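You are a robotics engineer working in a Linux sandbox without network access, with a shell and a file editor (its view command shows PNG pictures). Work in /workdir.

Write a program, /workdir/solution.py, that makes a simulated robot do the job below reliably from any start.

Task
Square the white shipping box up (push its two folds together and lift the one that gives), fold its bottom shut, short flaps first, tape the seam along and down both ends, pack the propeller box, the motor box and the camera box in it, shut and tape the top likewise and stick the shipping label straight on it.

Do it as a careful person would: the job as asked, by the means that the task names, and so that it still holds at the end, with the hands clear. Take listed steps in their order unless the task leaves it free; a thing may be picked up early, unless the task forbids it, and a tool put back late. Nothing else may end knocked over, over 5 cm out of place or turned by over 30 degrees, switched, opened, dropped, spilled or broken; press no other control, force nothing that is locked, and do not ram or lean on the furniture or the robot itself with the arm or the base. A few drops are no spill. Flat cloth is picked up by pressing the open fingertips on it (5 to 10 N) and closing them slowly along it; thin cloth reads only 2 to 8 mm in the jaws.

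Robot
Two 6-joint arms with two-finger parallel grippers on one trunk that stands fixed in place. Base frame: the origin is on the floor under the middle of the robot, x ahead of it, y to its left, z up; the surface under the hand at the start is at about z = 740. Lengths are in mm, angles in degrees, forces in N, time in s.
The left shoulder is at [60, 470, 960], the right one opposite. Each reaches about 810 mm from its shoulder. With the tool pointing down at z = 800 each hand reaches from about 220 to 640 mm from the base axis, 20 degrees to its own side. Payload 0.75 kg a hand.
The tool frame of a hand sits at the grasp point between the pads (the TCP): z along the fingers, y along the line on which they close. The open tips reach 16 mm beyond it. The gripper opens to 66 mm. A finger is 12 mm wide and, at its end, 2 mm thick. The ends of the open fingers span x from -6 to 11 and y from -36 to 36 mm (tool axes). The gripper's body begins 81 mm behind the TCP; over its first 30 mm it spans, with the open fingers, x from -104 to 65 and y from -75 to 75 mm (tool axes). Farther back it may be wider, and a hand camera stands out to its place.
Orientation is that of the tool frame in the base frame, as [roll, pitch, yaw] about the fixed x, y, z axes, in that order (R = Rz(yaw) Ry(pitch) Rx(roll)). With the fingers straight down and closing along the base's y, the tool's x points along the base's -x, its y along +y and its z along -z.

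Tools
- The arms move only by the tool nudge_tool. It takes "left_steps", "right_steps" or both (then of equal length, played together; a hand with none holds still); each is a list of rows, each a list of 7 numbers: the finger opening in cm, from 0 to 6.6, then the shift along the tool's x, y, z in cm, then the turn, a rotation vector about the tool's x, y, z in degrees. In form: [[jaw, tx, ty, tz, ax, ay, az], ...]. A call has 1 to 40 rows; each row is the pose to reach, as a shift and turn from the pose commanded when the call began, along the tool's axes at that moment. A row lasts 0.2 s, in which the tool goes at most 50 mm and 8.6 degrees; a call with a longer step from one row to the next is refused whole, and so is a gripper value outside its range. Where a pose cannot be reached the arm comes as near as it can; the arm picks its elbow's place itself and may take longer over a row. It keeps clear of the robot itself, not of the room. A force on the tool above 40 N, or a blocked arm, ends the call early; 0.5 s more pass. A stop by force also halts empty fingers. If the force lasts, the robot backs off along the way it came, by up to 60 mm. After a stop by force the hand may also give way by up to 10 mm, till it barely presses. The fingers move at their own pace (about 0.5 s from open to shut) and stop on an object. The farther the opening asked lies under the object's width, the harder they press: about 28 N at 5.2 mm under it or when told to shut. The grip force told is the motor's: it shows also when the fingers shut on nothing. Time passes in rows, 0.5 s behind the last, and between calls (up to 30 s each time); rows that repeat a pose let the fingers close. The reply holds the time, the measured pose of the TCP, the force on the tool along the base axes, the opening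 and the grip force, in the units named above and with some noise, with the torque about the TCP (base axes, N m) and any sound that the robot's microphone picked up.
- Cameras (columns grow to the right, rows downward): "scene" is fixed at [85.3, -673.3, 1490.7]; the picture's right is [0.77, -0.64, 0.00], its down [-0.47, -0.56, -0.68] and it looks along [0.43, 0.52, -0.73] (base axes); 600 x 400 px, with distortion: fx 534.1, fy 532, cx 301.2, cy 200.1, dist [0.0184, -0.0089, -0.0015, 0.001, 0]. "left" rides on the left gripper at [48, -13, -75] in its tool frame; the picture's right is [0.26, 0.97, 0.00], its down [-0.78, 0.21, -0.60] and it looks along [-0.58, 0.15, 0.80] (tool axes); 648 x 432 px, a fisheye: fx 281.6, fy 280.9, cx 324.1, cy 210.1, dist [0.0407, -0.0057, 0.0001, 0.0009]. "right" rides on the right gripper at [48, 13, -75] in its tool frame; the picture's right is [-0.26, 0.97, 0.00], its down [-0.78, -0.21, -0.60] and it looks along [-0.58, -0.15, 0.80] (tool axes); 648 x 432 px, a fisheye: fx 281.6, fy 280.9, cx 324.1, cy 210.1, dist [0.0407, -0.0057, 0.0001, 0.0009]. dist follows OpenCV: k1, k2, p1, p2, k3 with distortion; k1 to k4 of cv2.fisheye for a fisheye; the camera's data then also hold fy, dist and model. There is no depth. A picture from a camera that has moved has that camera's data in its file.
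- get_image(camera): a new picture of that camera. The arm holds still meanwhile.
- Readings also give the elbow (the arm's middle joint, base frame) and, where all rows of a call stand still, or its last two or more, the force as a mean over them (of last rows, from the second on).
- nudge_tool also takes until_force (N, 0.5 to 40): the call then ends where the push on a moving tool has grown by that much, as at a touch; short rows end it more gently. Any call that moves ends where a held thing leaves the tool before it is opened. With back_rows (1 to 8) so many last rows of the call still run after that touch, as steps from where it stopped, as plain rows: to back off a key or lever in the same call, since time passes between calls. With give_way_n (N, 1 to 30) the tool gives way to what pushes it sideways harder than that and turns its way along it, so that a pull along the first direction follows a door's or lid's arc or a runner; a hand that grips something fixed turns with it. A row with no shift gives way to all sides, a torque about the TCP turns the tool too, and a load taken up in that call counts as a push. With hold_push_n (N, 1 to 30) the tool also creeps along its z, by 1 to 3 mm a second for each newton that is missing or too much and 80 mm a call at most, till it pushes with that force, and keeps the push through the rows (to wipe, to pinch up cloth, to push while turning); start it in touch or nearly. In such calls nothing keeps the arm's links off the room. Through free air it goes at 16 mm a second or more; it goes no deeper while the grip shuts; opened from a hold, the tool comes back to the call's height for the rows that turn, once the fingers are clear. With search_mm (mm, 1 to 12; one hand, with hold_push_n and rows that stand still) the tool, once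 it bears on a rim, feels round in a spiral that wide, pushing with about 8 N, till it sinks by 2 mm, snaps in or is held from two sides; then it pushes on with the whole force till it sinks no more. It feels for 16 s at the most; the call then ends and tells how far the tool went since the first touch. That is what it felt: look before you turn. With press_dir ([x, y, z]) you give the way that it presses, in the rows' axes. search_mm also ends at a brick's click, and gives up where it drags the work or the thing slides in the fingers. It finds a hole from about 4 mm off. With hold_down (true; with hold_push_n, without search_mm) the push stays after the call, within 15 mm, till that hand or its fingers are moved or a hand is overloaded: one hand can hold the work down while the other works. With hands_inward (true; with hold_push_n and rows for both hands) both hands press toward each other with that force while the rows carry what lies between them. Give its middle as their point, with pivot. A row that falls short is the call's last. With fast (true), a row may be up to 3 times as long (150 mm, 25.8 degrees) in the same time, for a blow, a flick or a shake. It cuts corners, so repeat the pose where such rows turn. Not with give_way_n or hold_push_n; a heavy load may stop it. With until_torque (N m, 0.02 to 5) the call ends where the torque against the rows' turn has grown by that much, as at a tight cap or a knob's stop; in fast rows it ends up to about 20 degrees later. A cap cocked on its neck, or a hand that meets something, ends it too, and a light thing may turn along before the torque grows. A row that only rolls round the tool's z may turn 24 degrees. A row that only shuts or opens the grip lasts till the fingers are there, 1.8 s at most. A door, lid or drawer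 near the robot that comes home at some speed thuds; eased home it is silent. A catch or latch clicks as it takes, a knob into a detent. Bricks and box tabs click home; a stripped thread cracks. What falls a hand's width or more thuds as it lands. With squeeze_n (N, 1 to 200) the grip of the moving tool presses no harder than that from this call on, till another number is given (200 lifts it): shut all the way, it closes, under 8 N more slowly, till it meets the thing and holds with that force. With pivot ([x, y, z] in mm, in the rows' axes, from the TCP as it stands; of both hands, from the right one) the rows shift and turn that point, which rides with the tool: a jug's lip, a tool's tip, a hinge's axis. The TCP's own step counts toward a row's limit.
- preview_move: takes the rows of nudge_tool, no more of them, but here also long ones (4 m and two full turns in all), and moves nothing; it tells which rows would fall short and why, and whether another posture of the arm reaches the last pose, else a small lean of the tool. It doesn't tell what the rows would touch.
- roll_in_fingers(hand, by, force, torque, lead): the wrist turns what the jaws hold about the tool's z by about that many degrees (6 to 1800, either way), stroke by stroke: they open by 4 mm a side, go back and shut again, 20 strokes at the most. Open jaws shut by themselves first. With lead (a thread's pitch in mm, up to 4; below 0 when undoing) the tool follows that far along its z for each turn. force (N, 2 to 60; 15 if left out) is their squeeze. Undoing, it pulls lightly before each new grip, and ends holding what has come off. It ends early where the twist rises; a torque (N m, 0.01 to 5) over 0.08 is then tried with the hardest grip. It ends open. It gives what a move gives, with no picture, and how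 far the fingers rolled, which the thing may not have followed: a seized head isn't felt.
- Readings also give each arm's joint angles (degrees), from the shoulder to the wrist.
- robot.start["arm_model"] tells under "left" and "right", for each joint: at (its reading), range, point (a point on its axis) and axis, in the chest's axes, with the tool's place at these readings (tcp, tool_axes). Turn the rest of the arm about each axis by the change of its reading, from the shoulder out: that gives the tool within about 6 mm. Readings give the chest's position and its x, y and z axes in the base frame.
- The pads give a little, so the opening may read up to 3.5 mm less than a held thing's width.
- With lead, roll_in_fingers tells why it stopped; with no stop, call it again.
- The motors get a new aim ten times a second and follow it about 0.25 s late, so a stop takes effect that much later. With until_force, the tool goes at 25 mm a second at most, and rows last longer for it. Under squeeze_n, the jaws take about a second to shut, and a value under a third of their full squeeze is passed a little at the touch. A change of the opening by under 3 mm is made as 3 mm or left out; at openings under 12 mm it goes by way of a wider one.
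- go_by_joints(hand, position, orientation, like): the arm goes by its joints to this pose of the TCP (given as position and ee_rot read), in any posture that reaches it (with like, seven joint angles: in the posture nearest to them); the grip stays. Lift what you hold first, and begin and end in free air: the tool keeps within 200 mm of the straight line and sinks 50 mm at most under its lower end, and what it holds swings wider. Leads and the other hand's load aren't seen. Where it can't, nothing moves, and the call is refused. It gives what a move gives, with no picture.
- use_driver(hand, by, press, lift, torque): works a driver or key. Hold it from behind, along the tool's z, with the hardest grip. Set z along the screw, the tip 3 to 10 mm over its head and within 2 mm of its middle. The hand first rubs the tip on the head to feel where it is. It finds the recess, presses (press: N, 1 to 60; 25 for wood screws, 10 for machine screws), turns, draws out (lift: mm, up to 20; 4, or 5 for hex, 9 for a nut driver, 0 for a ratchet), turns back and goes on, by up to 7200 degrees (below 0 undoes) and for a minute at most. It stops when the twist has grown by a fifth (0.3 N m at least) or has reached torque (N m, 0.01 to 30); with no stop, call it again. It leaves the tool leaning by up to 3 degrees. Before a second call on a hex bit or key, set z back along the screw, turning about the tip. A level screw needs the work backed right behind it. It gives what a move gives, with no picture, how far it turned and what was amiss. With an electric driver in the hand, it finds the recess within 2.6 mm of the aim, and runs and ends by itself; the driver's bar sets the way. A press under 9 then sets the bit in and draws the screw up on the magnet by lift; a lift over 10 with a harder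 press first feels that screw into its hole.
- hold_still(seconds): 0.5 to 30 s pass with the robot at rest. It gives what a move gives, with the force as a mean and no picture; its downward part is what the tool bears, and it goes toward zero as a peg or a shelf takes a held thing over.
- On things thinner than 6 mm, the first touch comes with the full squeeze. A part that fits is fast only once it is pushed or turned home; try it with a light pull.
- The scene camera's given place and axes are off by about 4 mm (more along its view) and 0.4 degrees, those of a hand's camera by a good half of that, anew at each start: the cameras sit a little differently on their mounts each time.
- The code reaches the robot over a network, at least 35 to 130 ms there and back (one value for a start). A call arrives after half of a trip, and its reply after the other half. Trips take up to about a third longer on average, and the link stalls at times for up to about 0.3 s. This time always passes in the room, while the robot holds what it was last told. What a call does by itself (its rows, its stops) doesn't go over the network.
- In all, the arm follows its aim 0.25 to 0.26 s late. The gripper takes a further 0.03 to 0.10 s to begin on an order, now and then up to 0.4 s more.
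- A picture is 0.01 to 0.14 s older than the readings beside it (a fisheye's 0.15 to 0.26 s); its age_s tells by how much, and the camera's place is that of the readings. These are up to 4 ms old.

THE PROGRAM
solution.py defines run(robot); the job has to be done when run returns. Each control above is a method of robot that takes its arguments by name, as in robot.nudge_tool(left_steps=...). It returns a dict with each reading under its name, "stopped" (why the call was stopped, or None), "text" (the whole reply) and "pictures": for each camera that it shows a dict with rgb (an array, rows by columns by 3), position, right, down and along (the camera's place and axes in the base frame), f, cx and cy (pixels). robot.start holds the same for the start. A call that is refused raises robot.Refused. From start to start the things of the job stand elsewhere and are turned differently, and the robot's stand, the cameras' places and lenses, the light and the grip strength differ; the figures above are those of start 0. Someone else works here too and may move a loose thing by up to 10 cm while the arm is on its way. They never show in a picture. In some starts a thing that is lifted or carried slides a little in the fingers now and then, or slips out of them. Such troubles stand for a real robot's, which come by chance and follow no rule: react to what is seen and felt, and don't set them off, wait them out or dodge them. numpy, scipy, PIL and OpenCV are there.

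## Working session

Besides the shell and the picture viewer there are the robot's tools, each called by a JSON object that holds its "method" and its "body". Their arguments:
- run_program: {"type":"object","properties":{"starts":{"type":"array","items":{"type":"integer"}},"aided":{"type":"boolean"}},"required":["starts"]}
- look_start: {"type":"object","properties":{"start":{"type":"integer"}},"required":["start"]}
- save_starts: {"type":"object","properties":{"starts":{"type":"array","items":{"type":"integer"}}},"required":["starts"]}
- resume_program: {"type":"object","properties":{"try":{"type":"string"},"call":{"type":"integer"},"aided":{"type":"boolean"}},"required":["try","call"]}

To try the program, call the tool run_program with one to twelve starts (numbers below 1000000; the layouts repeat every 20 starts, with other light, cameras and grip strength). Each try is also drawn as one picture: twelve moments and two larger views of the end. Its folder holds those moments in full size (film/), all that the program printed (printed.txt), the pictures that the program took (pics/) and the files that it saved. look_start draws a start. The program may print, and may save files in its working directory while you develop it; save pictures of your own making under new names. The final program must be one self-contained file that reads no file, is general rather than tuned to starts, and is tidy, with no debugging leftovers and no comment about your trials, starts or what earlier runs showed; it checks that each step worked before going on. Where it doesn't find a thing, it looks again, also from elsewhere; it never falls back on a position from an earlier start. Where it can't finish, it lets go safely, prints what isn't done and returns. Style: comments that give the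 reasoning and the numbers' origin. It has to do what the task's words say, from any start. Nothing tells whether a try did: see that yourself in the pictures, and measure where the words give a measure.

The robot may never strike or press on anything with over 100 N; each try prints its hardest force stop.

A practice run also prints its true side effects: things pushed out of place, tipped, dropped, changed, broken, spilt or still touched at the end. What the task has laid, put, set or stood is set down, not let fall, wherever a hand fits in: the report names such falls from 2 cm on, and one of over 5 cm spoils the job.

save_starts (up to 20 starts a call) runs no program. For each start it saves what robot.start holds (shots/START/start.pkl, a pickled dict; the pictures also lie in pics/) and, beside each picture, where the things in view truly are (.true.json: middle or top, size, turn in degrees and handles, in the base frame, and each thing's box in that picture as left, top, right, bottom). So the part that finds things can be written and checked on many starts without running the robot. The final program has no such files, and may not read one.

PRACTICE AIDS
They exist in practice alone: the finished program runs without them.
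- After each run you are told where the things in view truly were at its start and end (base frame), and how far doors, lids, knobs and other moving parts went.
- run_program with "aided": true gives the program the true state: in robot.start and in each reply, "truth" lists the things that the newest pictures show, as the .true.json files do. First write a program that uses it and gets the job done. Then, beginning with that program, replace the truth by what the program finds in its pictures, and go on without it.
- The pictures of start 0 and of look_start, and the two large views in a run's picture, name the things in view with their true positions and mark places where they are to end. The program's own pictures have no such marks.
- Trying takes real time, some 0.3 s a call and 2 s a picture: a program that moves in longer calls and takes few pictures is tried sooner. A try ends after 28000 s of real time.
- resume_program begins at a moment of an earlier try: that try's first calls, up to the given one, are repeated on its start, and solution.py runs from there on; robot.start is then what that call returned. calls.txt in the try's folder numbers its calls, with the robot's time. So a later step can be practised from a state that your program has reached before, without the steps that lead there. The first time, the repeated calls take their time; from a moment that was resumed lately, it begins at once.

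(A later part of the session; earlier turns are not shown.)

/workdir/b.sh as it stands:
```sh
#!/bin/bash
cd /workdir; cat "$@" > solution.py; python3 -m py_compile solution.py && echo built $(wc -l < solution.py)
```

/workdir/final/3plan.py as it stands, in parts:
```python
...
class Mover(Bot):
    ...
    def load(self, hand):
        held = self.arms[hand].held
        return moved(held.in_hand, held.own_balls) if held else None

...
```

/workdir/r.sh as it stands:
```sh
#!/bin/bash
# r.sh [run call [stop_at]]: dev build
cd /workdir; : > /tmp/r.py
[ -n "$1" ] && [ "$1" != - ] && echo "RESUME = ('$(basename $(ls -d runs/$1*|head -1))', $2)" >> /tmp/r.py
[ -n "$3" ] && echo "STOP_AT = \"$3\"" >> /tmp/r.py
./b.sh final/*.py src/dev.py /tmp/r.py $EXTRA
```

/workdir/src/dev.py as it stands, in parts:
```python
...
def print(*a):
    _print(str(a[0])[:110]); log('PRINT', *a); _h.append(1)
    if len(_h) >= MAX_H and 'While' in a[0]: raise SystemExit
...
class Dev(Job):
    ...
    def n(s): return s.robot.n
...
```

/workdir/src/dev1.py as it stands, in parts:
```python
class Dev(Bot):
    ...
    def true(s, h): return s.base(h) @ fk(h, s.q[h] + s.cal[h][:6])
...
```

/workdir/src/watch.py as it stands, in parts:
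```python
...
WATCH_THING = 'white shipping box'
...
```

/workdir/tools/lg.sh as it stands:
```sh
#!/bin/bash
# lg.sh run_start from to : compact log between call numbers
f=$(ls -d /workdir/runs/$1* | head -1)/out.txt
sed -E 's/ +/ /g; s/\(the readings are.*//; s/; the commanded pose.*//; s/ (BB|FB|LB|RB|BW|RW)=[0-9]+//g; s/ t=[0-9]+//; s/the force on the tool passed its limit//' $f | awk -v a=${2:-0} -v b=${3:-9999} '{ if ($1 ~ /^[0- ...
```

```bash
cd /workdir; cat final/7look.py final/9job.py
```

```text
# ---------------------------------------------------------------------------------------------------------------
# Looking

# Joint angles from which the hand cameras see the whole mat. They are spread over the postures that the job needs,
# so that each joint's zero error shows, and they keep 100 mm above the table.
SURVEY = {
    "left": [(-16, 21, 112, -89, 81, -38), (-21, 12, 104, -67, 60, -105), (-54, 38, 56, -2, 91, -95), (-67, 38, 65, 17, 87, 7),
             (-39, 43, 50, -41, 91, 40), (-84, 55, 46, 63, 96, 125), (-90, 25, 86, 65, 40, 146), (-91, 8, 116, 69, 64, 90),
             (-54, -6, 131, -18, 19, 87)],
    "right": [(-24, -22, 135, 34, 90, -54), (-23, -17, 144, 62, 49, 104), (-5, 16, 114, 60, 84, 70), (60, 48, 41, 5, 80, 136),
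              (61, 10, 109, -10, 34, 12), (68, -26, 152, -66, 36, -10), (45, 34, 74, -9, 111, -49), (70, 50, 52, -45, 113, -135),
              (97, 22, 104, -67, 78, -118)]}
OVERVIEW = {"left": [pose([300, 300, 1040], ry(200)), pose([370, 130, 1050], ry(180))],
            "right": [pose([360, -500, 1040], ry(195)), pose([370, -200, 1060], ry(180))]}
# Until they are found: where things may lie on the table, and where the leaflet may stand at the nearest.
UNSEEN_THINGS = [block([500, 0, 780], [700, 1600, 100]), block([547, -150, 871], [10, 1260, 282], ry(20)), block([800, -150, 870], [410, 1260, 280])]
# A thing counts as seen if the pictures have edges along this share of its outline; chance gives less than half of it.
SEEN = 0.4


class Looker(Mover):
    """Adds the cameras, and with them the knowledge of where the things are."""

    def __init__(self, robot):
        super().__init__(robot)
        self.mounts = {h: inv(arm.told) @ told_pose(robot.start["pictures"][h]) for h, arm in self.arms.items()}
        # How far each camera sits off its given place.
        self.seats = {"scene": Unknown([4, 4, 6, 0.4, 0.4, 0.4]), **{h: Unknown([2, 2, 3.5, 0.25, 0.25, 0.25]) for h in HANDS}}
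        self.wares = [Ware("propeller box", (140, 44, 30), YELLOW, (0, -40, 180, 10, 38)),
                      Ware("motor box", (52, 52, 40), RED, (41, 24, 0, 3, 0)),
                      Ware("camera box", (70, 48, 34), BLUE, (-32, 24, 180, 3, 8))]
        self.box, self.gun, self.label = Box(), Gun("tape gun"), Label("label")
        self.feeder, self.leaflet = Feeder("label feeder"), Leaflet("leaflet")
        self.mat = None

    def shoot(self, camera):
        picture = self.robot.get_image(camera=camera)["pictures"][camera]
        T, seat, arm = told_pose(picture), self.seats[camera], self.arms.get(camera)
        if arm:
            q = arm.q = ik(camera, T @ inv(self.mounts[camera]))
        # The other arm cannot hide what a hand holds from that hand's camera.
        balls = np.vstack([true_balls(a, a.q, a.opening) for a in ([arm] if arm and arm.held else self.arms.values())])
        if arm:
            return Shot(picture, lambda: arm.pose_at(q) @ self.mounts[camera] @ nudged(seat.value), [arm.errors, seat], balls)
        return Shot(picture, lambda: T @ nudged(seat.value), [seat], balls)

    def others(self, thing):
        return [t for t in self.things if t is not thing]

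    def tour(self):
        """Pictures of the whole mat, from all those survey postures that are free."""
        shots = []
        self.travel(**REST)
        for h in HANDS:
            for T in OVERVIEW[h] + [fk(h, q) for q in SURVEY[h]]:
                if not self.things or self.rehearse(self.space(), 20, lambda bot: bot.travel(**{h: T})).room > 20:
                    self.travel(**{h: T})
                    shots.append(self.shoot(h))
            self.travel(**{h: REST[h]})
        return shots + [self.shoot("scene")]

    def survey(self):
        """Finds all things, and from them the errors of the arms and the cameras."""
        self.fixed, shots = UNSEEN_THINGS, []
        errors = [arm.errors for arm in self.arms.values()] + list(self.seats.values())
        things = [*self.wares, self.box, self.gun, self.label]
        for _ in range(2):
            shots += self.tour()
            rough_fit(shots, self.wares, errors)
            # The boxes, which both hands see, correct the arms so far that the rest can be found.
            for group in (things[:4], things):
                for thing in [*group, self.leaflet]:
                    if thing.met < 0.6:
                        seek(shots, thing)
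                fit(shots, group, [self.leaflet], errors)
            missing = [thing.name for thing in things if thing.met < SEEN]
            if not missing:
                break
        else:
            raise GiveUp("cannot find the " + ", ".join(missing))
        fit(shots, [self.leaflet], things, reaches=WIDE)
        self.feeder.where.expect(self.label.where.value)
        self.things = [*things, self.feeder, self.leaflet]
        cells = np.stack(np.meshgrid(np.arange(100, 900, 10), np.arange(-800, 520, 10), TABLE), axis=3)[:, :, 0]
        kinds = np.array([shot.kind_at(shot.pixels(cells.reshape(-1, 3)).reshape(*cells.shape[:2], 2)) for shot in shots])
        green = (kinds == MAT).sum(axis=0) > 1 + 0.5 * (kinds != UNSEEN).sum(axis=0)
        green = cv2.morphologyEx(green.astype(np.uint8), cv2.MORPH_OPEN, np.ones((4, 4), np.uint8))
        self.mat = cv2.convexHull(cells[green > 0][:, :2].astype(np.float32))
        # Other work, all of it low, lies a hand's width beyond both ends of the mat.
        self.fixed = [block([500, y, TABLE], [1000, 1000, 80]) for y in (self.mat[:, 0, 1].min() - 570, self.mat[:, 0, 1].max() + 570)]

    def inside_mat(self, points):
        """How far inside the mat's edge the outermost point is. The mat ends where the table does."""
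        return min(cv2.pointPolygonTest(self.mat, (float(p[0]), float(p[1])), True) for p in points)

    def viewpoint(self, hand, target, azimuth):
        """A free pose from which the hand's camera looks past the fingers at the target, about toward `azimuth`."""
        space = self.space()
        for elevation, distance, swing, up in itertools.product((48, 60, 75), (430, 370, 310), (0, -20, 20, -45, 45), (1, -1)):
            sight = lean(azimuth + swing, 90 - elevation)
            T = pose(target - distance * sight, axes_zx(sight, np.cross(up * Z, sight)) @ rx(-7)) @ inv(self.mounts[hand])
            if self.rehearse(space, 25, lambda bot: bot.travel(**{hand: T})).room > 25:
                return T
        return REST[hand]

    def views(self, targets, azimuths=(-60, 105)):
        """Pictures from all cameras; each hand looks at its target."""
        self.jaws(**{h: OPEN for h, arm in self.arms.items() if not arm.held})
        self.travel(**{h: self.viewpoint(h, *aim) for h, *aim in zip(HANDS, targets, azimuths)})
        return [self.shoot(camera) for camera in self.seats]

    def look(self, thing, *guesses):
        """Looks at a thing from both sides and takes the state that fits best. Gives the pictures.

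        The guesses are copies of the thing. If none fits, they are sought all over the mat, at last from many more places.
        """
        guesses = guesses or [thing.at()]
        thing.become(guesses[0])
        shots = self.views([thing.frame()[:3, 3]] * 2)
        for effort in range(3):
            shots += self.tour() if effort == 2 else []
            for guess in guesses:
                if effort:
                    seek(shots, guess)
                fit(shots, [guess], self.others(thing), reaches=WIDE)
            met = [guess for guess in guesses if guess.met > SEEN]
            if met:
                thing.become(max(met, key=lambda guess: self.evidence(shots, guess, self.others(thing)) + 10 * (guess is guesses[0])))
                return shots
        raise GiveUp(f"cannot find the {thing.name}")

    def evidence(self, shots, guess, others):
        """Sight lines through the guess count against it where they show the mat, and for it where only it could hide the mat."""
        count = 200 * guess.met
        for shot in shots:
            eye, kind, through = shot.frames()[0][:3, 3], shot.kind[2::4, 2::4].ravel(), shot.covered_by([guess])
            hiding = shot.sight[through & ~shot.covered_by(others) & (kind != MAT) & (kind != UNSEEN) & (shot.sight[:, 2] < 0)]
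            count += sum(self.inside_mat([eye + line * (TABLE - eye[2]) / line[2]]) > 0 for line in hiding) - np.sum(through & (kind == MAT))
        return count

    def arrive(self, thing, **poses):
        """Travels up to a thing and checks that it is still there. A small thing's place is measured anew from close by."""
        self.travel(**poses)
        shots = [self.shoot(camera) for camera in (*poses, "scene")]
        guess = thing.at()
        fit(shots if thing is self.box else shots[:1], [guess], self.others(thing))
        far, turned = gap(guess.frame(), thing.frame())
        if thing is self.box:
            # Either sign alone misleads: the hands hide much of the outline, and card in the shade looks as green as the mat.
            if (guess.met < 0.25 or far > 8 or turned > 4) and share(shots, thing.inner_points(), MAT) > 0.04:
                raise Hindered("the shipping box has been moved")
        elif guess.met < SEEN or far > 15:
            raise Hindered(f"the {thing.name} has been moved")
        else:
            thing.become(guess)

    def hold(self, hand, thing, grasp):
        """Checks that the hand holds the thing, and gives the grasp as the hand's camera shows it."""
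        arm = self.arms[hand]
        if arm.opening < thing.width - 8:
            raise Hindered(f"the {thing.name} is not in the fingers")
        if not thing.holder:
            thing.taken_by(arm, inv(grasp))
        shot = self.shoot(hand)
        for droop in (0, -12, 12, -24, 24):
            thing.slip.expect([0, 0, 0, 0, droop, 0])
            fit([shot], [thing], reaches=WIDE)
            if thing.met > 0.5:
                break
        thing.taken_by(arm, nudged(thing.slip.value * (thing.met > 0.5)) @ thing.in_hand)
        return inv(thing.in_hand)


# ---------------------------------------------------------------------------------------------------------------
# The job

CREASED, HALF_SHUT, SHUT, FLARED = 86.0, 45.0, 90.0, -32.0    # where flaps rest after each treatment
SQUARING_PLACE, WORK_PLACE = vec(360, -60, 10), vec(360, -45, 48)    # near these, both arms reach the box best
TRIES = 5


class Job(Planner):
    def __init__(self, robot):
        super().__init__(robot)
        self.outcomes, self.gun_home, self.skew = [], None, None
        self.jams, self.jammed, self.taped, self.labelled = 0, False, set(), False

    def change_box(self, outcomes, action, *arguments):
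        """Does something to the box, and looks which of the possible outcomes has come about. Gives the pictures."""
        self.handling, self.outcomes = self.box, [*outcomes, self.box.at()]
        self.do(action, self.box, *arguments)
        return self.look_at_box()

    def evidence(self, shots, guess, others):
        """Either way up the box has the same outline, but a seam that is known to be taped has to show its tape."""
        taped = isinstance(guess, Box) and guess.stance in self.taped
        return super().evidence(shots, guess, others) + (1000 * (share(shots, guess.tape_track()[0][0], TAPE) - 0.4) if taped else 0)

    def look_at_box(self):
        outcomes, self.outcomes = self.outcomes, []
        return self.look(self.box, *outcomes)

    def make_room(self, work, around, transport, *details):
        """Sees to it that `work`, a function of the box that gives orders, has room: moves the box, parks the wares."""
        box = self.box
        for _ in range(3):
            room = self.room_for(work, box)
            there = room < FAIR and self.site(work, box, around, transport, *details)
            if not there or self.room_for(work, there) < room + 3:
                break
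            self.clear([(self.cleared(), transport, box, there, *details), *work(there)], there)
            self.change_box([there], transport, there, *details)
        self.clear(work(box), box)

    def gun_room(self, gun):
        return self.rehearse(self.space([self.gun]), SCANT, pick, gun, "right", GUN_GRASP).room

    def gun_spot(self):
        """The place farthest to the right at which the gun can be taken for taping."""
        for y, x, turn in itertools.product(range(-700, -400, 20), range(400, 600, 20), (10, 0, 20, 30)):
            there = self.gun.at(x, y, turn)
            if self.inside_mat(np.vstack([corners for corners, _ in there.solids()])) > 0 and self.gun_room(there) > AMPLE:
                return there
        return self.gun.at()

    def gun_is_ready(self):
        in_the_way = self.box.stance == "lying" and self.gun.where.value[1] > self.gun_spot().where.value[1] + 60
        return len(self.taped) == 2 or not in_the_way and self.gun_room(self.gun) > 0

    def gun_is_home(self):
        far, turned = gap(self.gun.frame(), self.gun_home.frame())
        return far < 25 and turned < 12

    def move_gun(self, there):
        self.take(self.gun, "right", PLAIN_GUN_GRASP)
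        self.lay(self.gun, there.frame())
        self.look(self.gun)

    def open_box(self):
        box, space = self.box, self.cleared()
        self.make_room(lambda b: [(space, open_up, b), (space, stand_up, b.at(corner=35), None)], box.where.value[:3], slide)
        self.change_box([box.at(corner=corner) for corner in (35, 25, 45, 14)], open_up)

    def stand_box(self):
        box, space = self.box, self.cleared()
        self.make_room(lambda b: [(space, stand_up, b, None)], box.where.value[:3], slide)

        def work(b):
            return [(space, carry, b, b.at(corner=90), 137)]

        there = self.site(work, box.at(corner=box.corner + 10, stance="on flaps"), SQUARING_PLACE, stand_up)
        if not there:
            raise Hindered("no room to stand the box up")
        self.clear([(space, stand_up, box, there), *work(there)], there)
        self.change_box([there, there.at(corner=box.corner), box.at(corner=2)], stand_up, there)

    def square_box(self):
        # Bent corners spring back by 47 degrees.
        box, space, bend = self.box, self.cleared(), 90 + 47 * np.sign(90 - self.box.corner)
        self.make_room(lambda b: [(space, carry, b, b.at(corner=90), bend)], SQUARING_PLACE, carry, None)
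        self.change_box([box.at(corner=90), box.at(corner=80)], carry, box.at(corner=90), bend)

    def shutting(self, box, first=0):
        """The orders that shut the box's upper end, from the `first` on, and the one that gets it away afterwards."""
        space, shut = self.cleared(), box.at(flaps=SHUT)
        return [(space, crease, box, 22), (space, fold, box), (space, tape, box, self.gun),
                (space, flip, shut, None) if box.stance == "on flaps" else (space, shove, shut, None)][first:]

    def crease_short_flaps(self):
        box = self.box
        self.make_room(self.shutting, WORK_PLACE, *((carry, None) if box.flaps.value[:2].max() < 12 else (shove,)))
        outcomes = [box.at(flaps=[*short, *box.flaps.value[2:]]) for short in itertools.product((CREASED, 20), repeat=2)]
        self.change_box(outcomes, crease, max(12, 22 - 5 * self.jams))
        self.jammed = False

    def fold_long_flaps(self):
        box = self.box
        self.make_room(lambda b: self.shutting(b, 1), box.where.value[:3], shove)
        self.change_box([box.at(flaps=[CREASED, CREASED, *long]) for long in itertools.product((HALF_SHUT, 8), repeat=2)], fold)
        # Long flaps that both stay upright have jammed on short ones that stand too high. Those get a tighter pinch.
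        self.jammed = box.flaps.value[2:].max() < 28
        self.jams += self.jammed

    def note_if_taped(self):
        """Only tape keeps the long flaps flat. Both ends are then looked at from straight ahead."""
        box = self.box
        if box.flaps.value[2:].min() > 75:
            track = box.tape_track()
            shots = self.views([box.rim()[:3, 3]] * 2) + self.views(*zip(*[(points.mean(axis=0), heading(-outward)) for points, outward in track[1:]]))
            if min(share(shots, points, TAPE, outward) for points, outward in track) > 0.85:
                self.taped.add(box.stance)

    def tape_seam(self):
        box, gun, place = self.box, self.gun, self.gun.frame()
        self.make_room(lambda b: self.shutting(b, 2), box.where.value[:3], shove)
        self.take(gun, "right", GUN_GRASP)
        self.outcomes = [box.at(flaps=SHUT), box.at()]
        self.do(tape, box, gun)
        box.flaps.expect(SHUT)
        self.lay(gun, place)
        self.look_at_box()
        self.note_if_taped()

    def turn_over(self):
        box, space = self.box, self.cleared()
        self.make_room(lambda b: self.shutting(b, 3), box.where.value[:3], shove)
        there = self.site(lambda b: [(space, carry, b, None, None)], box.at(stance="on bottom", flaps=0), WORK_PLACE, flip)
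        if not there:
            raise Hindered("no room to turn the box over")
        self.clear([(space, flip, box, there)], there)
        self.change_box([there, box.at(*there.where.value[:3])], flip, there)

    def packing(self, box):
        space = self.cleared()
        return [(space, flare, box)] * bool(box.flaps.value[2:].max() > -20) + [(space, stow, box, ware) for ware in self.wares if not ware.packed]

    def flare_long_flaps(self):
        box = self.box
        self.make_room(self.packing, WORK_PLACE, carry, None)
        self.change_box([box.at(flaps=[0, 0, *long]) for long in itertools.product((FLARED, -10), repeat=2)], flare)

    def pack(self, ware):
        self.make_room(self.packing, WORK_PLACE, carry, None)
        grasps = self.grasps(self.space([ware]), SCANT, ware)
        if not grasps:
            raise Hindered(f"no room to pick up the {ware.name}")
        self.take(ware, *grasps[0])
        self.do(stow, self.box, ware)
        if not self.note_if_packed(ware, [self.shoot("left")]):
            raise Hindered(f"the {ware.name} is not to be seen in the box")
        self.look_at_box()

    def note_if_packed(self, ware, shots):
        """The smallest ware covers 8 percent of the box's floor."""
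        ware.packed = share(shots, self.box.floor_points(), ware.shapes[0][1]) > 0.03
        if ware.packed:
            self.things.remove(ware)
        return ware.packed

    def stick_label(self):
        box, label, space = self.box, self.label, self.cleared()
        if not label.holder:
            free = [box, label, self.feeder, *self.wares]
            self.skew = next((skew for skew in (-30, -15, 0, -45) if self.best(FAIR, self.space(free), peel, label, skew)), -30)
            self.make_room(lambda b: [(self.space(free, [b]), peel, label, self.skew), (space, stick, b, label, self.skew)], box.where.value[:3], shove)
            self.handling = label
            self.do(peel, label, self.skew, touching=[self.feeder])
        shots = self.change_box([], stick, label, self.skew)
        # The label hides the tape on its side of the seam.
        self.labelled = share(shots, apply(box.rim(), [(x, y, CARD) for x in (4, 10) for y in range(-40, 41, 10)]), TAPE) < 0.2
        if self.labelled:
            self.things.remove(label)

    def steps(self):
        """Each step with the test of whether it is done."""
        box, turned = self.box, self.box.stance == "on bottom"
        short, long = box.flaps.value[:2], box.flaps.value[2:]

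        def shutting(end, stance, past):
            return [(f"fold the {end}'s short flaps", past or stance in self.taped or short.min() > 70 and not self.jammed, self.crease_short_flaps),
                    (f"fold the {end}'s long flaps", past or stance in self.taped or long.min() > 28, self.fold_long_flaps),
                    (f"tape the {end}", past or stance in self.taped, self.tape_seam)]

        return [("lay the tape gun ready", self.gun_is_ready(), lambda: self.move_gun(self.gun_spot())),
                ("open the flat box", box.stance != "lying" or box.corner > 18, self.open_box),
                ("stand the box bottom up", box.stance != "lying", self.stand_box),
                ("square the box", turned or short.min() > 70 or abs(box.corner - 90) < 4, self.square_box),
                *shutting("bottom", "on flaps", turned),
                ("turn the box over", turned, self.turn_over),
                ("bend the long top flaps out", turned and (long.max() < -20 or self.wares[-1].packed), self.flare_long_flaps),
                *((f"pack the {ware.name}", ware.packed, functools.partial(self.pack, ware)) for ware in self.wares),
                *((name, turned and done, act) for name, done, act in shutting("top", "on bottom", False)),
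                ("stick the label on", self.labelled, self.stick_label),
                ("put the tape gun back", self.gun_is_home(), lambda: self.move_gun(self.gun_home))]

    def let_go(self):
        """Draws both hands back from whatever they touch, and puts back what they hold."""
        for arm in self.arms.values():
            if arm.held and arm.opening < arm.held.width - 8:
                arm.held.set_free()
        self.grip(**{h: min(OPEN, arm.opening + 12) for h, arm in self.arms.items() if not arm.held})
        for h, arm in self.arms.items():
            arm.goal = arm.pose
            if self.space().gap(self.balls(h)) < 10:
                away = shifted(arm.goal, 60 * unit(Z - 0.5 * arm.goal[:3, 2]))
                if self.rehearse(Space(self.fixed), SCANT, lambda bot: bot.travel(**{h: away})).room > SCANT:
                    self.move(**{h: away}, step=6)
        if self.handling.holder and self.handling is not self.label:
            self.lay(self.handling, self.handling.at().frame())

    def recover(self):
        """After a hindrance: lets go, and looks how far the step has got and where the thing that it handled now is."""
        self.let_go()
        thing, shots = self.handling, self.look_at_box()
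        if thing in self.wares and self.box.stance == "on bottom" and self.note_if_packed(thing, shots):
            return
        if thing is not self.box and not thing.holder:
            # The job can go on until the thing is needed again.
            with contextlib.suppress(GiveUp):
                self.look(thing)
        if self.box.stance not in self.taped:
            self.note_if_taped()

    def attempt(self, name, act):
        self.handling = self.box
        for action in (act, self.recover, self.recover):
            try:
                return action()
            except Hindered as why:
                print(f"While trying to {name}: {why}.")
        raise GiveUp(f"could not {name}")

    def work(self):
        """Always takes the first step that is not done, so that one that has come undone is done again."""
        tries = collections.Counter()
        while True:
            name, act = next(((name, act) for name, done, act in self.steps() if not done), (None, None))
            if not name:
                return
            tries[name] += 1
            if tries[name] > TRIES:
                raise GiveUp(f"could not {name}")
            self.attempt(name, act)

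    def run(self):
        try:
            self.take_over(*HANDS)
            self.survey()
            self.gun_home = self.gun.at()
            self.work()
            print("The box is packed, taped and labelled.")
        except (GiveUp, Hindered) as why:
            undone = [name for name, done, _ in self.steps() if not done] if self.gun_home else ["everything"]
            print(f"Giving up: {why}. Not done: {'; '.join(undone)}.")
            with contextlib.suppress(Hindered):
                self.let_go()
        with contextlib.suppress(Hindered):
            self.travel(**REST)


def run(robot):
    Job(robot).run()
```

```bash
cd /workdir; cat src/dev.py; tools/lg.sh 092_start41 600 720
```

```text
# ---- development only
import pickle, time, traceback
np.set_printoptions(precision=1, suppress=True, linewidth=220)
_out = open('out.txt', 'w'); _print = print
def log(*a): _print(*a, file=_out, flush=True)
MAX_H = 3; _h = []
def print(*a):
    _print(str(a[0])[:110]); log('PRINT', *a); _h.append(1)
    if len(_h) >= MAX_H and 'While' in a[0]: raise SystemExit
RESUME = None; VERB = False
TRUE = {'shipping box': 'white shipping box', 'tape gun': 'blue tape gun'}
class Count:
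    def __init__(s, r): s.r = r; s.start = r.start; s.n = 0; s.Refused = r.Refused; s.truth = {}; s.heard = []; s.t = 0
    def __getattr__(s, k):
        f = getattr(s.r, k)
        def g(**kw):
            s.n += 1
            try: r = f(**kw)
            except s.Refused as e: log('  call', s.n, k, 'REFUSED', str(e)[:150]); raise
            s.t = r.get('t', s.t)
            if k == 'get_image':
                for x in r.get('truth') or []: s.truth[x['name']] = dict(x, n=s.n)
                return r
            extra = [l for l in r.get('text', '').split('\n') if l and not l.startswith(('t:', 'left_', 'right_', 'chest', 'left joints', 'right joints', 'stopped in')) and 'stops so far' not in l]
            s.heard += ['%d:%s' % (s.n, l[7:30]) for l in extra if l.startswith('heard')]; extra = [l for l in extra if not l.startswith('heard')]
            if r.get('stopped') or extra: log('  call', s.n, 'STOP', (r.get('stopped') or '')[:100], [e[:120] for e in extra])
            return r
        return g
class Pick(pickle.Pickler):
    def persistent_id(s, o):
        if isinstance(o, Count): return 'robot'
        if isinstance(o, type) and globals().get(o.__name__) is o: return o.__name__
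class Unpick(pickle.Unpickler):
    def persistent_load(s, k): return None if k == 'robot' else globals()[k]
_share = share
def share(shots, points, colour, outward=None):
    v = _share(shots, points, colour, outward)
    if colour == MAT or v < 0.9: log('    share', colour, len(points), '%.2f' % v)
    return v
class Dev(Job):
    def views(s, targets, *a):
        shots = super().views(targets, *a)
        if a:
            rim = s.box.rim()
            log('    tape', *[''.join('.+#'[int(2.99 * _share(shots, apply(rim, [(x, side * 113.5, z) for x in (-9, 0, 9)]), TAPE, side * rim[:3, 1]))] for z in range(-2, -75, -5)) for side in (-1, 1)],
                ''.join('.+#'[int(2.99 * _share(shots, apply(rim, [(x, y, CARD) for x in (-9, 9)]), TAPE, Z))] for y in range(-108, 109, 6)),
                'facing', *['%.2f' % (unit(x.frames()[0][:3, 3] - t) @ rim[:3, 1]) for x, t in zip(shots[1:], targets)])
        return shots
    def n(s): return s.robot.n
    def shoot(s, camera):
        shot = super().shoot(camera); shot.n = s.n(); shot.camera = camera
        s.__dict__.setdefault('cams', {})[s.n()] = (camera, shot.frames()[0], np.vstack([true_balls(a, a.q, a.opening) for a in s.arms.values()])); return shot
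    def tell(s, thing):
        tr = s.robot.truth; fresh = lambda k: tr[k] if k in tr and tr[k]['n'] > s.n() - 4 else None
        if thing is s.box:
            a = ' '.join(''.join(w[0] for w in k.replace('white shipping ', '').split()[1:3]).upper() + '=%.0f' % v['now'] for k, v in sorted(tr.items()) if 'now' in v and fresh(k) and abs(v['now']) > 3)
            t = fresh('white shipping box'); off = ''
            if t:
                W = [T @ [CARD / 2, 0, 0, 1] for T in thing.frames()[6::3]]
                d = min((w[:3] - t['centre'] for w in W), key=np.linalg.norm); off = 'off %s yaw %s tilt %s' % (d, t.get('yaw'), t.get('tilt'))
            return '%s %s fl %s met %.2f | %s %s' % (thing.stance, thing.where.value, thing.flaps.value.round(), thing.met, off, a)
        t = fresh(next((k for k in tr if thing.name in k and (thing.name != 'label' or k.endswith('label'))), ''))
        T = thing.frame()
        return '%s %s %.1f met %.2f | %s' % (thing.name, T[:3, 3], heading(T[:, 0]), thing.met, 'off %s yaw %s tilt %s' % (T[:3, 3] - t['centre'], t.get('yaw'), t.get('tilt')) if t else '')
    def look(s, thing, *g):
        shots = super().look(thing, *g); thing.met = max([x.met for x in g] or [-1])
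        log('  ', s.n(), 'look', s.tell(thing), *(['%.2f' % x.met for x in g] if VERB else [])); s.dump(); return shots
    def arrive(s, thing, **poses):
        super().arrive(thing, **poses)
        if thing is not s.box and VERB: log('  ', s.n(), 'arrive', s.tell(thing))
    def hold(s, hand, thing, grasp):
        r = super().hold(hand, thing, grasp); D = inv(grasp) @ r
        if VERB or thing.met < 0.5 or (np.array(gap(grasp, r)) > [5, 5]).any(): log('  ', s.n(), 'hold', s.tell(thing), 'moved', D[:3, 3], logr(D[:3, :3]))
        return r
    def do(s, action, thing, *args, touching=()):
        b = s.best(-200, s.space([thing, *touching]), action, thing, *args); n = s.n()
        log(' ', n, action.__name__, thing.name[:6], *(['room %.0f' % b.room, b.way] if b else ['NO ROOM']), *[a.where.value for a in args if isinstance(a, Box)])
        if b and b.room < 4: why(s, s.space([thing, *touching]), action, thing, *args, *b.way, top=2, print=lambda *a: log('     ', *a))
        try: super().do(action, thing, *args, touching=touching)
        finally:
            if s.robot.heard: log('    heard', ' '.join(s.robot.heard)); s.robot.heard = []
    def dump(s): pickle.dump(s.__dict__.get('cams'), open('cams.pkl', 'wb'))
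    def attempt(s, name, act):
        with open('state%d.pkl' % s.n(), 'wb') as f: Pick(f).dump(s.__dict__)
        log('STEP', s.n(), name, 't=%.0f cpu=%.0f' % (s.robot.t, time.process_time()))
        if name == STOP_AT: raise SystemExit
        return super().attempt(name, act)
    def take_over(s, *hands):
        if not (RESUME and s.n() == RESUME[1]): super().take_over(*hands)
    def work(s):
        if RESUME: s.gun_home = s.home
        super().work()
    def survey(s):
        if RESUME: return
        super().survey()
        log('  survey', *['%.2f' % t.met for t in s.things[:6]], s.box.where.value, *[s.arms[h].errors.value[:6] for h in HANDS])
STOP_AT = None
exec(open('/workdir/tools/why.py').read())
def run(robot):
    if not RESUME: pickle.dump({k: v if k != 'pictures' else {c: {a: b for a, b in p.items() if a != 'rgb'} for c, p in v.items()} for k, v in robot.start.items()}, open('start.pkl', 'wb'))
    job = Dev.__new__(Dev) if RESUME else Dev(Count(robot))
    if RESUME:
        d = Unpick(open('/workdir/runs/%s/state%d.pkl' % RESUME, 'rb')).load(); d['robot'] = Count(robot); job.__dict__.update(dict(sounds=[]), **d); job.robot.n = RESUME[1]
        for a in job.arms.values(): a.jaw_sent = a.jaw
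        Dev.home = job.gun_home
    try: job.run()
    except SystemExit: pass
    except Exception: log(traceback.format_exc())
    job.dump(); log('END', job.n(), 't=%.0f cpu=%.0f' % (job.robot.t, time.process_time()))
 619 put tape g room 48 ()
 620 hold tape gun [ 269. 47.9 1091.9] -38.7 met 0.71 | off [-5. 0.9 -0.1] yaw -31.0 tilt 92 moved [-4.4 -0.8 -3.6] [ 0.8 -1.2 -2.7]
 623 hold tape gun [ 463.6 -691.4 913.7] 11.4 met 0.41 | off [-5.4 -0.4 -1.3] yaw 15.0 tilt 57 moved [0. 0. 0.] [0. 0. 0.]
 638 look on bottom [388.2 -37.1 54.6 91.6] fl [90. 90. 91. 91.] met 0.79 | off [-6.6 2.1 0.2] yaw 145.0 tilt 90 BT=90 FT=90 LT=90 LW=88 RT=90
 tape ############### ############### ##################################### facing 0.67 -0.48
STEP 648 stick the label on cpu=93
 648 shove shippi room 8 (0, 50, -30) [388.2 -91.1 63.6 91.6]
 672 look on bottom [389.3 -90.2 63.9 91.5] fl [90. 90. 90. 91.] met 0.78 | off [-6.7 2. 0.2] yaw 154.0 tilt 90 BT=90 FT=90 LT=90 LW=88 RT=90
 672 peel label room 41 ()
 683 hold label [505. 96.2 926.6] -13.1 met 0.53 | off [-13. -7.8 4.6] yaw -96.0 tilt 32 moved [-4.9 -0.9 2. ] [-6.7 -5.4 -1.7]
 683 stick shippi room 26 (-30,)
 684 hold label [502.9 92.7 927.2] -16.1 met 0.57 | off [-15.1 -11.3 5.2] yaw -96.0 tilt 32 moved [-6.3 -1. 2.1] [-6.9 -8.1 -1. ]
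PRINT Giving up: cannot find the shipping box. Not done: stick the label on; put the tape gun back.
END 779 cpu=99
```

```bash
cd /workdir; sed -n '/^def peel/,$p' final/6acts.py; sed -n '/^class Label/,/^class Leaf/p' final/5things.py; ls runs/092_start41/pics | tail -40 | tr '\n' ' '; sed -n '672,720p' runs/092_start41/calls.txt | cut -c1-150
```

```text
def peel(bot, label, skew):
    """Pinches the label's free end and peels it off upward. It then hangs 15 degrees below the fingers' line."""
    def at_label(back, *shift):
        return label.frame() @ shifted(label_grasp(skew, 18), shift) @ pose(-back * Z)

    bot.jaws(left=24)
    bot.travel(right=REST["right"])
    bot.arrive(label, left=at_label(35, 0, 0, 0))
    for back in (25, 0):
        bot.move(left=at_label(back, 0, 0, 0), step=5)
        bot.settle("left")
    bot.grip(left=0)
    bot.move(left=[at_label(0, x, 0, z) for x, z in ((0, 12), (3, 30), (10, 55), (20, 85), (20, 130))], step=4)
    bot.hold("left", label, label_grasp(skew, -15))


LABEL_X = 32.0    # on the lid's half at +x; its edge stays 8 mm from the lid's


def stick(bot, box, label, skew, swing):
    """Sets the label's far end on the lid and lowers the rest about it; the right hand holds it down and rubs it on."""
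    lid = box.rim() @ pose([LABEL_X, 0, 5.5], rz(-90))

    def lowered(angle, dip, back=0, up=0):
        """The label's line slopes by `angle` down to its far end, the fingers' line by `dip`."""
        root = pose(vec(57 - 100 * cos(angle) - back, 0, 100 * sin(angle) + up), ry(dip + 15))
        return lid @ root @ pose([43, 0, 0]) @ grasp

    def pressing(x, height):
        return lid @ tip_at([x, 0, height], lean(180 + swing, 25), rz(swing) @ X)

    def press(x):
        bot.move(right=pressing(x, 15), step=10)
        bot.move(right=pressing(x, -1), step=4, push={"right": -8 * Z})

    grasp = bot.hold("left", label, label_grasp(skew, -15))
    bot.jaws(right=50)
    bot.arrive(box, left=lowered(36, 20, up=40), right=pressing(95, 50))
    for angle in (36, 30, 22, 14, 7, 2):
        bot.move(left=lowered(angle, np.interp(angle, [2, 36], [31, 20])), step=4)
        bot.settle("left")
    bot.release("left")
    press(20)
    bot.jaws(left=12)
    bot.move(left=[lowered(2, 31, 3, 3.5)] * 4 + [lowered(2, 31, 52, 4.5)], step=3)
    bot.move(left=lowered(2, 31, 77, 57))
    for last, x in zip((20, 48, -10, -30), (48, -10, -30, -50)):
        bot.move(right=pressing(last, 15), step=6)
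        press(x)
    bot.move(right=[pressing(-50, 15), pressing(0, 70)], step=10)
class Label(Thing):
    """The label on its feeder: x points from its free end, which overhangs by 24 mm, to the end that sticks."""

    mass, height, levels = 0.0, TABLE + 75, [(TABLE + 75, WHITE)]
    region, turns = ((330, 750), (-80, 360)), np.arange(-60, 61, 4)
    shapes, own_blocks = [(cuboid([114, 76, 0.2]), WHITE)], [block([0, 0, 0], [114, 76, 4])]


class Feeder(Thing):
    """It is placed by the label on it."""

    height, shapes, own_blocks = TABLE + 37.5, [], [block([26, 0, 0], [118, 120, 75])]


class Leaflet(Thing):
776_left.json 776_left.png 778_left.json 778_left.png 780_left.json 780_left.png 782_left.json 782_left.png 784_left.json 784_left.png 786_left.json 786_left.png 788_left.json 788_left.png 790_left.json 790_left.png 792_left.json 792_left.png 795_right.json 795_right.png 797_right.json 797_right.png 799_right.json 799_right.png 801_right.json 801_right.png 803_right.json 803_right.png 806_right.json 806_right.png 808_right.json 808_right.png 810_right.json 810_right.png 812_right.json 812_right.png 814_right.json 814_right.png 816_scene.json 816_scene.png 672 1181.8 s get_image
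673 1184.9 s nudge_tool
674 1186.3 s nudge_tool
675 1193.4 s nudge_tool
676 1193.4 s get_image
677 1193.5 s get_image
678 1194.7 s nudge_tool
679 1195.5 s nudge_tool
680 1197.2 s nudge_tool
681 1198.6 s nudge_tool
682 1206.4 s nudge_tool
683 1206.4 s get_image
684 1206.5 s get_image
685 1207.9 s nudge_tool
686 1210.3 s nudge_tool
687 1214.1 s nudge_tool
688 1214.2 s get_image
689 1214.3 s get_image
690 1214.3 s get_image
691 1217.2 s nudge_tool
692 1218.2 s nudge_tool
693 1219.5 s nudge_tool
694 1221.1 s nudge_tool
695 1222.7 s nudge_tool
696 1224.0 s nudge_tool
697 1224.8 s nudge_tool
698 1225.6 s nudge_tool
699 1226.3 s nudge_tool
700 1227.1 s nudge_tool
701 1227.9 s nudge_tool
702 1229.2 s nudge_tool
703 1230.1 s nudge_tool
704 1230.9 s nudge_tool
705 1231.6 s nudge_tool
706 1232.4 s nudge_tool
707 1233.2 s nudge_tool
708 1235.7 s nudge_tool
709 1237.3 s nudge_tool
710 1242.5 s nudge_tool
711 1243.8 s nudge_tool
712 1245.2 s nudge_tool
713 1246.6 s nudge_tool
714 1248.2 s nudge_tool
715 1249.5 s nudge_tool
716 1251.5 s nudge_tool
717 1253.0 s nudge_tool
718 1254.4 s nudge_tool
719 1255.6 s nudge_tool
720 1257.1 s nudge_tool
```

```bash
cd /workdir; cat src/watch.py; cat tools/mont.py | head -30; ls runs/092_start41 runs/092_start41/film; ls runs/092_start41/pics/*.png | sed 's/.*\///' | awk -F_ '$1>705 && $1<775' | tr '\n' ' '
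```

```text
# dev: after every move within the watched actions, take pictures and log the truth of the box
WATCH, CAMS_ = (), ('scene', 'left', 'right')
_do, _move = Dev.do, Dev.move
def do_(s, action, thing, *a, **k):
    s.watching = action.__name__ in WATCH
    try: _do(s, action, thing, *a, **k)
    finally: s.watching = False
def move_(s, **k):
    r = _move(s, **k)
    if getattr(s, 'watching', False):
        n = s.n()
        for c in CAMS_: s.shoot(c)
        t = s.robot.truth.get(WATCH_THING); 
        log('    w', n, *['%s %s d%s' % (h[0], s.arms[h].pose[:3, 3].round(), (s.arms[h].pose - s.arms[h].goal)[:3, 3].round()) for h in HANDS if h in k], {k: t.get(k) for k in ('centre', 'yaw', 'tilt')} if t and t['n'] > n else '')
    return r
WATCH_THING = 'white shipping box'
Dev.do, Dev.move = do_, move_
import sys
from PIL import Image, ImageDraw
# usage: mont.py out cols scale file[:x0,y0,x1,y1][@r] ...
out,cols,sc=sys.argv[1],int(sys.argv[2]),float(sys.argv[3])
ims=[]
for a in sys.argv[4:]:
    rot=a.endswith('@r');a=a[:-2] if rot else a
    f,_,c=a.partition(':');im=Image.open(f).convert('RGB')
    if c: im=im.crop(tuple(map(int,c.split(','))))
    if rot: im=im.rotate(180)
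    im=im.resize((int(im.width*sc),int(im.height*sc)),Image.LANCZOS)
    ImageDraw.Draw(im).text((3,3),f.split('/')[-1],fill=(255,255,0));ims.append(im)
w=max(i.width for i in ims);h=max(i.height for i in ims)
W=Image.new('RGB',(w*cols,h*((len(ims)+cols-1)//cols)))
for k,i in enumerate(ims): W.paste(i,((k%cols)*w,(k//cols)*h))
W.save(out)
runs/092_start41:
calls.txt
cams.pkl
film
film.png
out.txt
pics
printed.txt
solution.py
state176.pkl
state192.pkl
state212.pkl
state252.pkl
state272.pkl
state354.pkl
state387.pkl
state424.pkl
state452.pkl
state483.pkl
state51.pkl
state512.pkl
state549.pkl
state567.pkl
state648.pkl
state79.pkl

runs/092_start41/film:
00_0s.png
01_101s.png
02_327s.png
03_472s.png
04_642s.png
05_751s.png
06_870s.png
07_959s.png
08_1016s.png
09_1135s.png
10_1275s.png
11_1368s.png
708_scene.png 709_left.png 710_right.png 714_left.png 715_scene.png 721_left.png 722_left.png 726_left.png 727_right.png 728_scene.png 766_scene.png 767_left.png 768_right.png 772_left.png 774_left.png 
```

```bash
cd /workdir/runs/092_start41/pics; python3 ../../../tools/mont.py /workdir/v/m.png 3 0.8 722_left.png 726_left.png 728_scene.png 766_scene.png 767_left.png 768_right.png
```

```text
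(no output)
```

View /workdir/v/m.png

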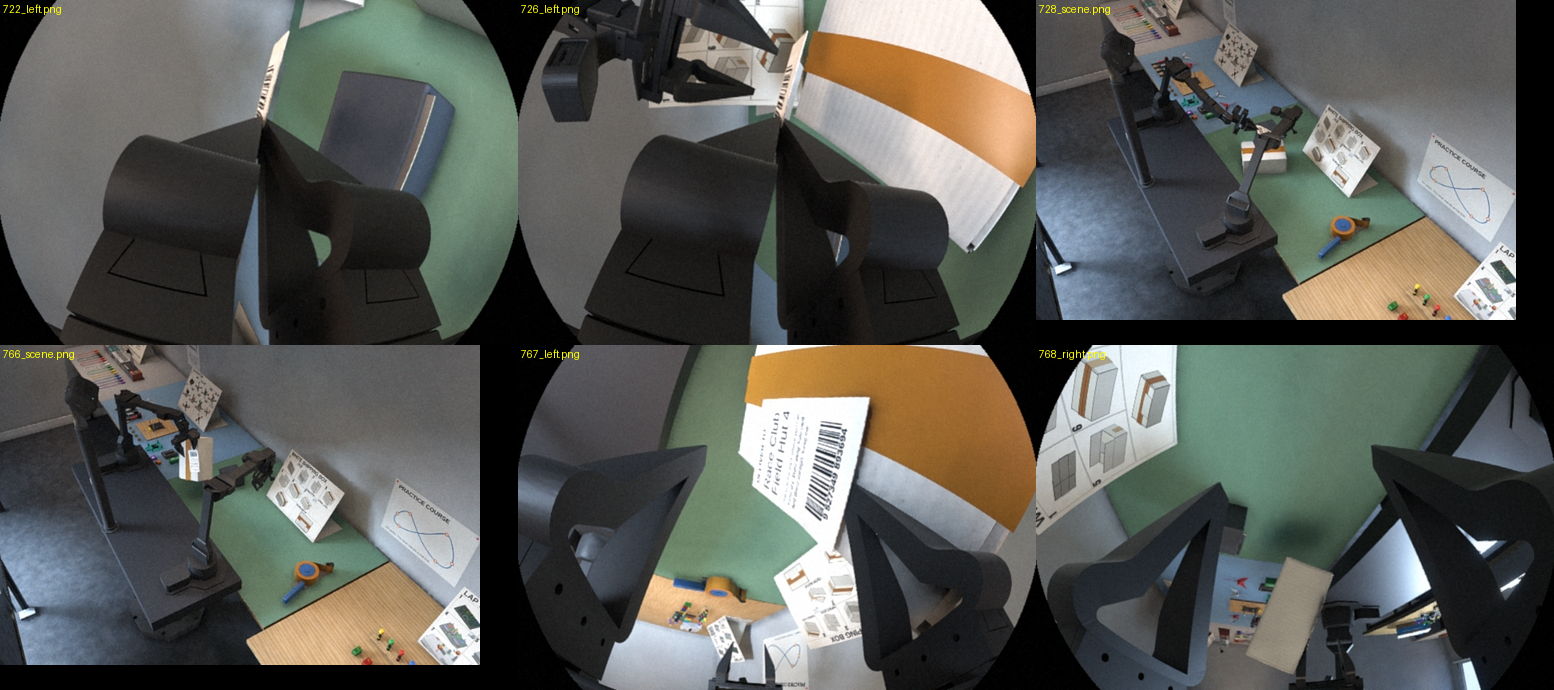

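```bash
cd /workdir; cat > /tmp/y.py <<'E'
WATCH=('stick',); WATCH_THING='shipping label'
_lk = Dev.look_at_box
def lk(s):
    if s.n() > 690: raise SystemExit
    return _lk(s)
Dev.look_at_box = lk
E
python3 - <<'E'
import json,glob
f=sorted(glob.glob('/workdir/shots/1/pics/*true.json'))[0]
for x in json.load(open(f)) if isinstance(json.load(open(f)),list) else json.load(open(f)).get('things',[]): 
    if 'label' in x['name']: print(x)
E
EXTRA="src/watch.py /tmp/y.py" ./r.sh 092_start41 648; cat final/2bot.py
```

```text
{'name': 'shipping label', 'centre': [504.0, 105.0, 815.0], 'size': [76.0, 114.0, 0.0], 'yaw': -96.0, 'tilt': 0, 'foot_top_z': [814.0, 816.0], 'box': [228, 141, 307, 228]}
{'name': 'label feeder', 'centre': [530.0, 102.0, 777.0], 'size': [120.0, 118.0, 75.0], 'yaw': -96.0, 'tilt': 0, 'foot_top_z': [740.0, 815.0], 'box': [212, 135, 313, 241]}
built 2414


# A joint comes to rest short of its command: by its friction in the way it last turned, and by what its soft
# drive yields to a torque. Both were measured on the arms (degrees; degrees per N m).
FRICTION = vec(0.15, 0.5, 0.42, 0.19, 0.26, 0.2)
FRICTION_PER_NM = vec(0, 0.088, 0, 0, 0, 0)
YIELD_PER_NM = vec(0.3, 0.205, 0.085, 0.54, 0.25, 1.1)
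OPEN = 66.0


def joint_torques(points, axes, at, force, last=5):
    """Torques (N m) that a force at a point puts on the joints up to `last`."""
    torques = np.einsum("ij,ij->i", np.cross(at - points, force), axes) / 1000
    torques[last + 1:] = 0
    return torques


class Arm:
    """One arm. `q` are its joints as read; poses are true ones, corrected by the errors that the pictures showed."""

    def __init__(self, hand):
        self.hand = hand
        # Zero errors of the six joints, then the shift and the tilt of the arm's foot (it dips a little forward).
        self.errors = Unknown([1, 1, 1, 3, 3, 3, 4, 4, 3, 0.3, 0.3], [0] * 9 + [0.1, 0.4])
        self.q = self.told = self.opening = self.cmd = self.goal = self.held = None
        self.way, self.trim, self.push = np.zeros(6), np.zeros(6), np.zeros(3)
        self.jaw = self.jaw_sent = OPEN

    def read(self, reply):
        h = self.hand
        self.told = pose(reply[h + "_position"], Rotation.from_euler("xyz", reply[h + "_ee_rot"], degrees=True).as_matrix())
        self.q = ik(h, self.told, flipped=reply[h + "_joint angles"][5] < 0)
        self.opening = reply[h + "_finger_gap"]

    def foot(self):
        errors, shoulder = self.errors.value, SHOULDER[self.hand]
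        R = rotv([errors[9], errors[10], 0])
        return pose(shoulder + errors[6:9] - R @ shoulder, R)

    def pose_at(self, q):
        return self.foot() @ fk(self.hand, q + self.errors.value[:6])

    def joints_at(self, T):
        return ik(self.hand, inv(self.foot()) @ T) - self.errors.value[:6]

    @property
    def pose(self):
        return self.pose_at(self.q)

    def command(self, q, before, push):
        """The pose to command so that the joints come from `before` to q and press with `push` there."""
        self.way = np.where(np.abs(q - before) > 0.03, np.sign(q - before), self.way)
        T, points, axes = chain(self.hand, q)
        weights = [((points[1] + points[2]) / 2, 0.8, 1), ((points[2] + points[3]) / 2, 0.7, 2), (apply(T, [-12, 0, -110]), 0.9, 5)]
        tip = apply(T, [3.5, 0, 16])
        if self.held:
            weights.append((apply(T @ self.held.in_hand, self.held.middle), self.held.mass, 5))
            tip = apply(T @ self.held.in_hand, self.held.tip)
        torque = sum(joint_torques(points, axes, at, -9.81 * kg * Z, last) for at, kg, last in weights)
        torque -= joint_torques(points, axes, tip, push)
        friction = FRICTION + FRICTION_PER_NM * np.abs(torque)
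        return fk(self.hand, q + self.way * friction - YIELD_PER_NM * torque + self.trim)


def subdivide(starts, paths, step, turn):
    """Cuts the hands' paths alike into pieces of at most `step` mm and `turn` degrees."""
    before, rows = dict(starts), {h: [] for h in paths}
    for k in range(len(next(iter(paths.values())))):
        n = max(int(np.ceil(max(np.array(gap(before[h], paths[h][k])) / [step, turn]) - 1e-3)) for h in paths) or 1
        for h in paths:
            rows[h] += [blend(before[h], paths[h][k], (i + 1) / n) for i in range(n)]
            before[h] = paths[h][k]
    return rows


def as_lists(poses):
    return {h: p if isinstance(p, list) else [p] for h, p in poses.items()}


class Bot:
    """Moves the soft arms to true poses, and presses with them by commanding what the wanted force will bend them."""

    def __init__(self, robot):
        self.robot, self.sounds = robot, []
        self.arms = {h: Arm(h) for h in HANDS}
        self.read(robot.start)

    def read(self, reply):
        self.reply = reply
        self.sounds += [line for line in reply["text"].splitlines() if line.startswith("heard")]
        for arm in self.arms.values():
            arm.read(reply)

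    def listen(self):
        self.sounds = []

    def heard(self, sound):
        return any(sound in line for line in self.sounds)

    def take_over(self, *hands):
        """Rows count from the commanded pose, which no reading tells: command one that holds the arm where it is."""
        for h in hands:
            arm = self.arms[h]
            arm.way, arm.trim = np.zeros(6), np.zeros(6)
            arm.cmd = arm.command(arm.q, arm.q, arm.push)
            try:
                self.read(self.robot.go_by_joints(
                    hand=h, position=arm.cmd[:3, 3].tolist(), like=np.insert(arm.q * MIRROR[h], 2, 0).tolist(),
                    orientation=Rotation.from_matrix(arm.cmd[:3, :3]).as_euler("xyz", degrees=True).tolist()))
            except self.robot.Refused:
                arm.cmd = arm.told
            arm.goal = arm.pose

    def send(self, commands, wait):
        """Plays commanded poses and then `wait` rows at rest. Gives the reason if the robot stopped on the way."""
        rows = subdivide({h: self.arms[h].cmd for h in commands}, commands, 49, 8.5)
        rows = {h: r + r[-1:] * wait for h, r in rows.items()}
        for first in range(0, len(next(iter(rows.values()))), 40):
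            steps = {}
            for h in rows:
                arm, part = self.arms[h], rows[h][first:first + 40]
                shifts = [inv(arm.cmd) @ T for T in part]
                steps[h + "_steps"] = [[arm.jaw / 10, *(D[:3, 3] / 10).tolist(), *logr(D[:3, :3]).tolist()] for D in shifts]
                arm.cmd, arm.jaw_sent = part[-1], arm.jaw
            self.read(self.robot.nudge_tool(**steps))
            stopped = self.reply["stopped"]
            if stopped:
                self.take_over(*rows)
                return stopped
        return None

    def follow(self, joint_rows, push=None, wait=1):
        """Takes the arms through rows of joint angles; `push` is reached within the first three rows.

        The force is reckoned from the motors, and friction alone can trip its stop: then the rest goes at half speed.
        """
        for _ in range(3):
            commands = {}
            for h, rows in joint_rows.items():
                arm, wanted = self.arms[h], np.asarray((push or {}).get(h, np.zeros(3)), float)
                before, commands[h] = arm.q, []
                for k, q in enumerate(rows):
                    share = min(1.0, (k + 1) / min(3, len(rows)))
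                    commands[h].append(arm.command(q, before, arm.push + share * (wanted - arm.push)))
                    before = np.where(np.abs(q - before) > 0.03, q, before)
                arm.goal, arm.push = arm.pose_at(rows[-1]), wanted
            stopped = self.send(commands, wait)
            for arm in self.arms.values():
                if arm.held and arm.opening < arm.held.width - 8:
                    raise Hindered(f"the {arm.held.name} has left the fingers")
            if not stopped:
                return
            k = np.argmin(sum(np.abs(np.array(rows) - self.arms[h].q).sum(axis=1) for h, rows in joint_rows.items()))
            rest = {h: [self.arms[h].q] + rows[k:] for h, rows in joint_rows.items()}
            joint_rows = {h: [q for a, b in zip(rows, rows[1:]) for q in ((a + b) / 2, b)] for h, rows in rest.items()}
        raise Hindered(stopped)

    def move(self, step=25, turn=6, push=None, wait=1, **poses):
        """Moves the hands on straight lines through one pose each, or through lists of as many poses."""
        rows = subdivide({h: self.arms[h].goal for h in poses}, as_lists(poses), step, turn)
        self.follow({h: [self.arms[h].joints_at(T) for T in rows[h]] for h in rows}, push, wait)

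    def settle(self, *hands, tolerance=1.0):
        """In free air: trims the commands until the hands are where they were sent. Straight moves keep the trim."""
        for _ in range(5):
            commands = {}
            for h in hands:
                arm = self.arms[h]
                far, turned = gap(arm.pose, arm.goal)
                if far > tolerance or turned > 0.7 * tolerance:
                    q = arm.joints_at(arm.goal)
                    short = q - arm.q
                    arm.trim = np.clip(arm.trim + np.where(short * arm.way > 0, 0.9, 0.4) * short * (np.abs(short) > 0.03), -2, 2)
                    commands[h] = [arm.command(q, arm.q, arm.push)]
            if not commands:
                return
            if self.send(commands, wait=0):
                raise Hindered("a hand met something")

    def jaws(self, **openings):
        """Sets the openings that the jaws take with the next move."""
        for h, opening in openings.items():
            self.arms[h].jaw = opening

    def grip(self, **openings):
        """Opens or shuts the jaws with the hands still. Card that gives way can stop the call; then it is repeated."""
        self.jaws(**openings)
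        still = {h: [self.arms[h].cmd] for h in openings if openings[h] != self.arms[h].jaw_sent}
        if still and self.send(still, wait=2):
            self.send({h: [self.arms[h].cmd] for h in still}, wait=2)
```

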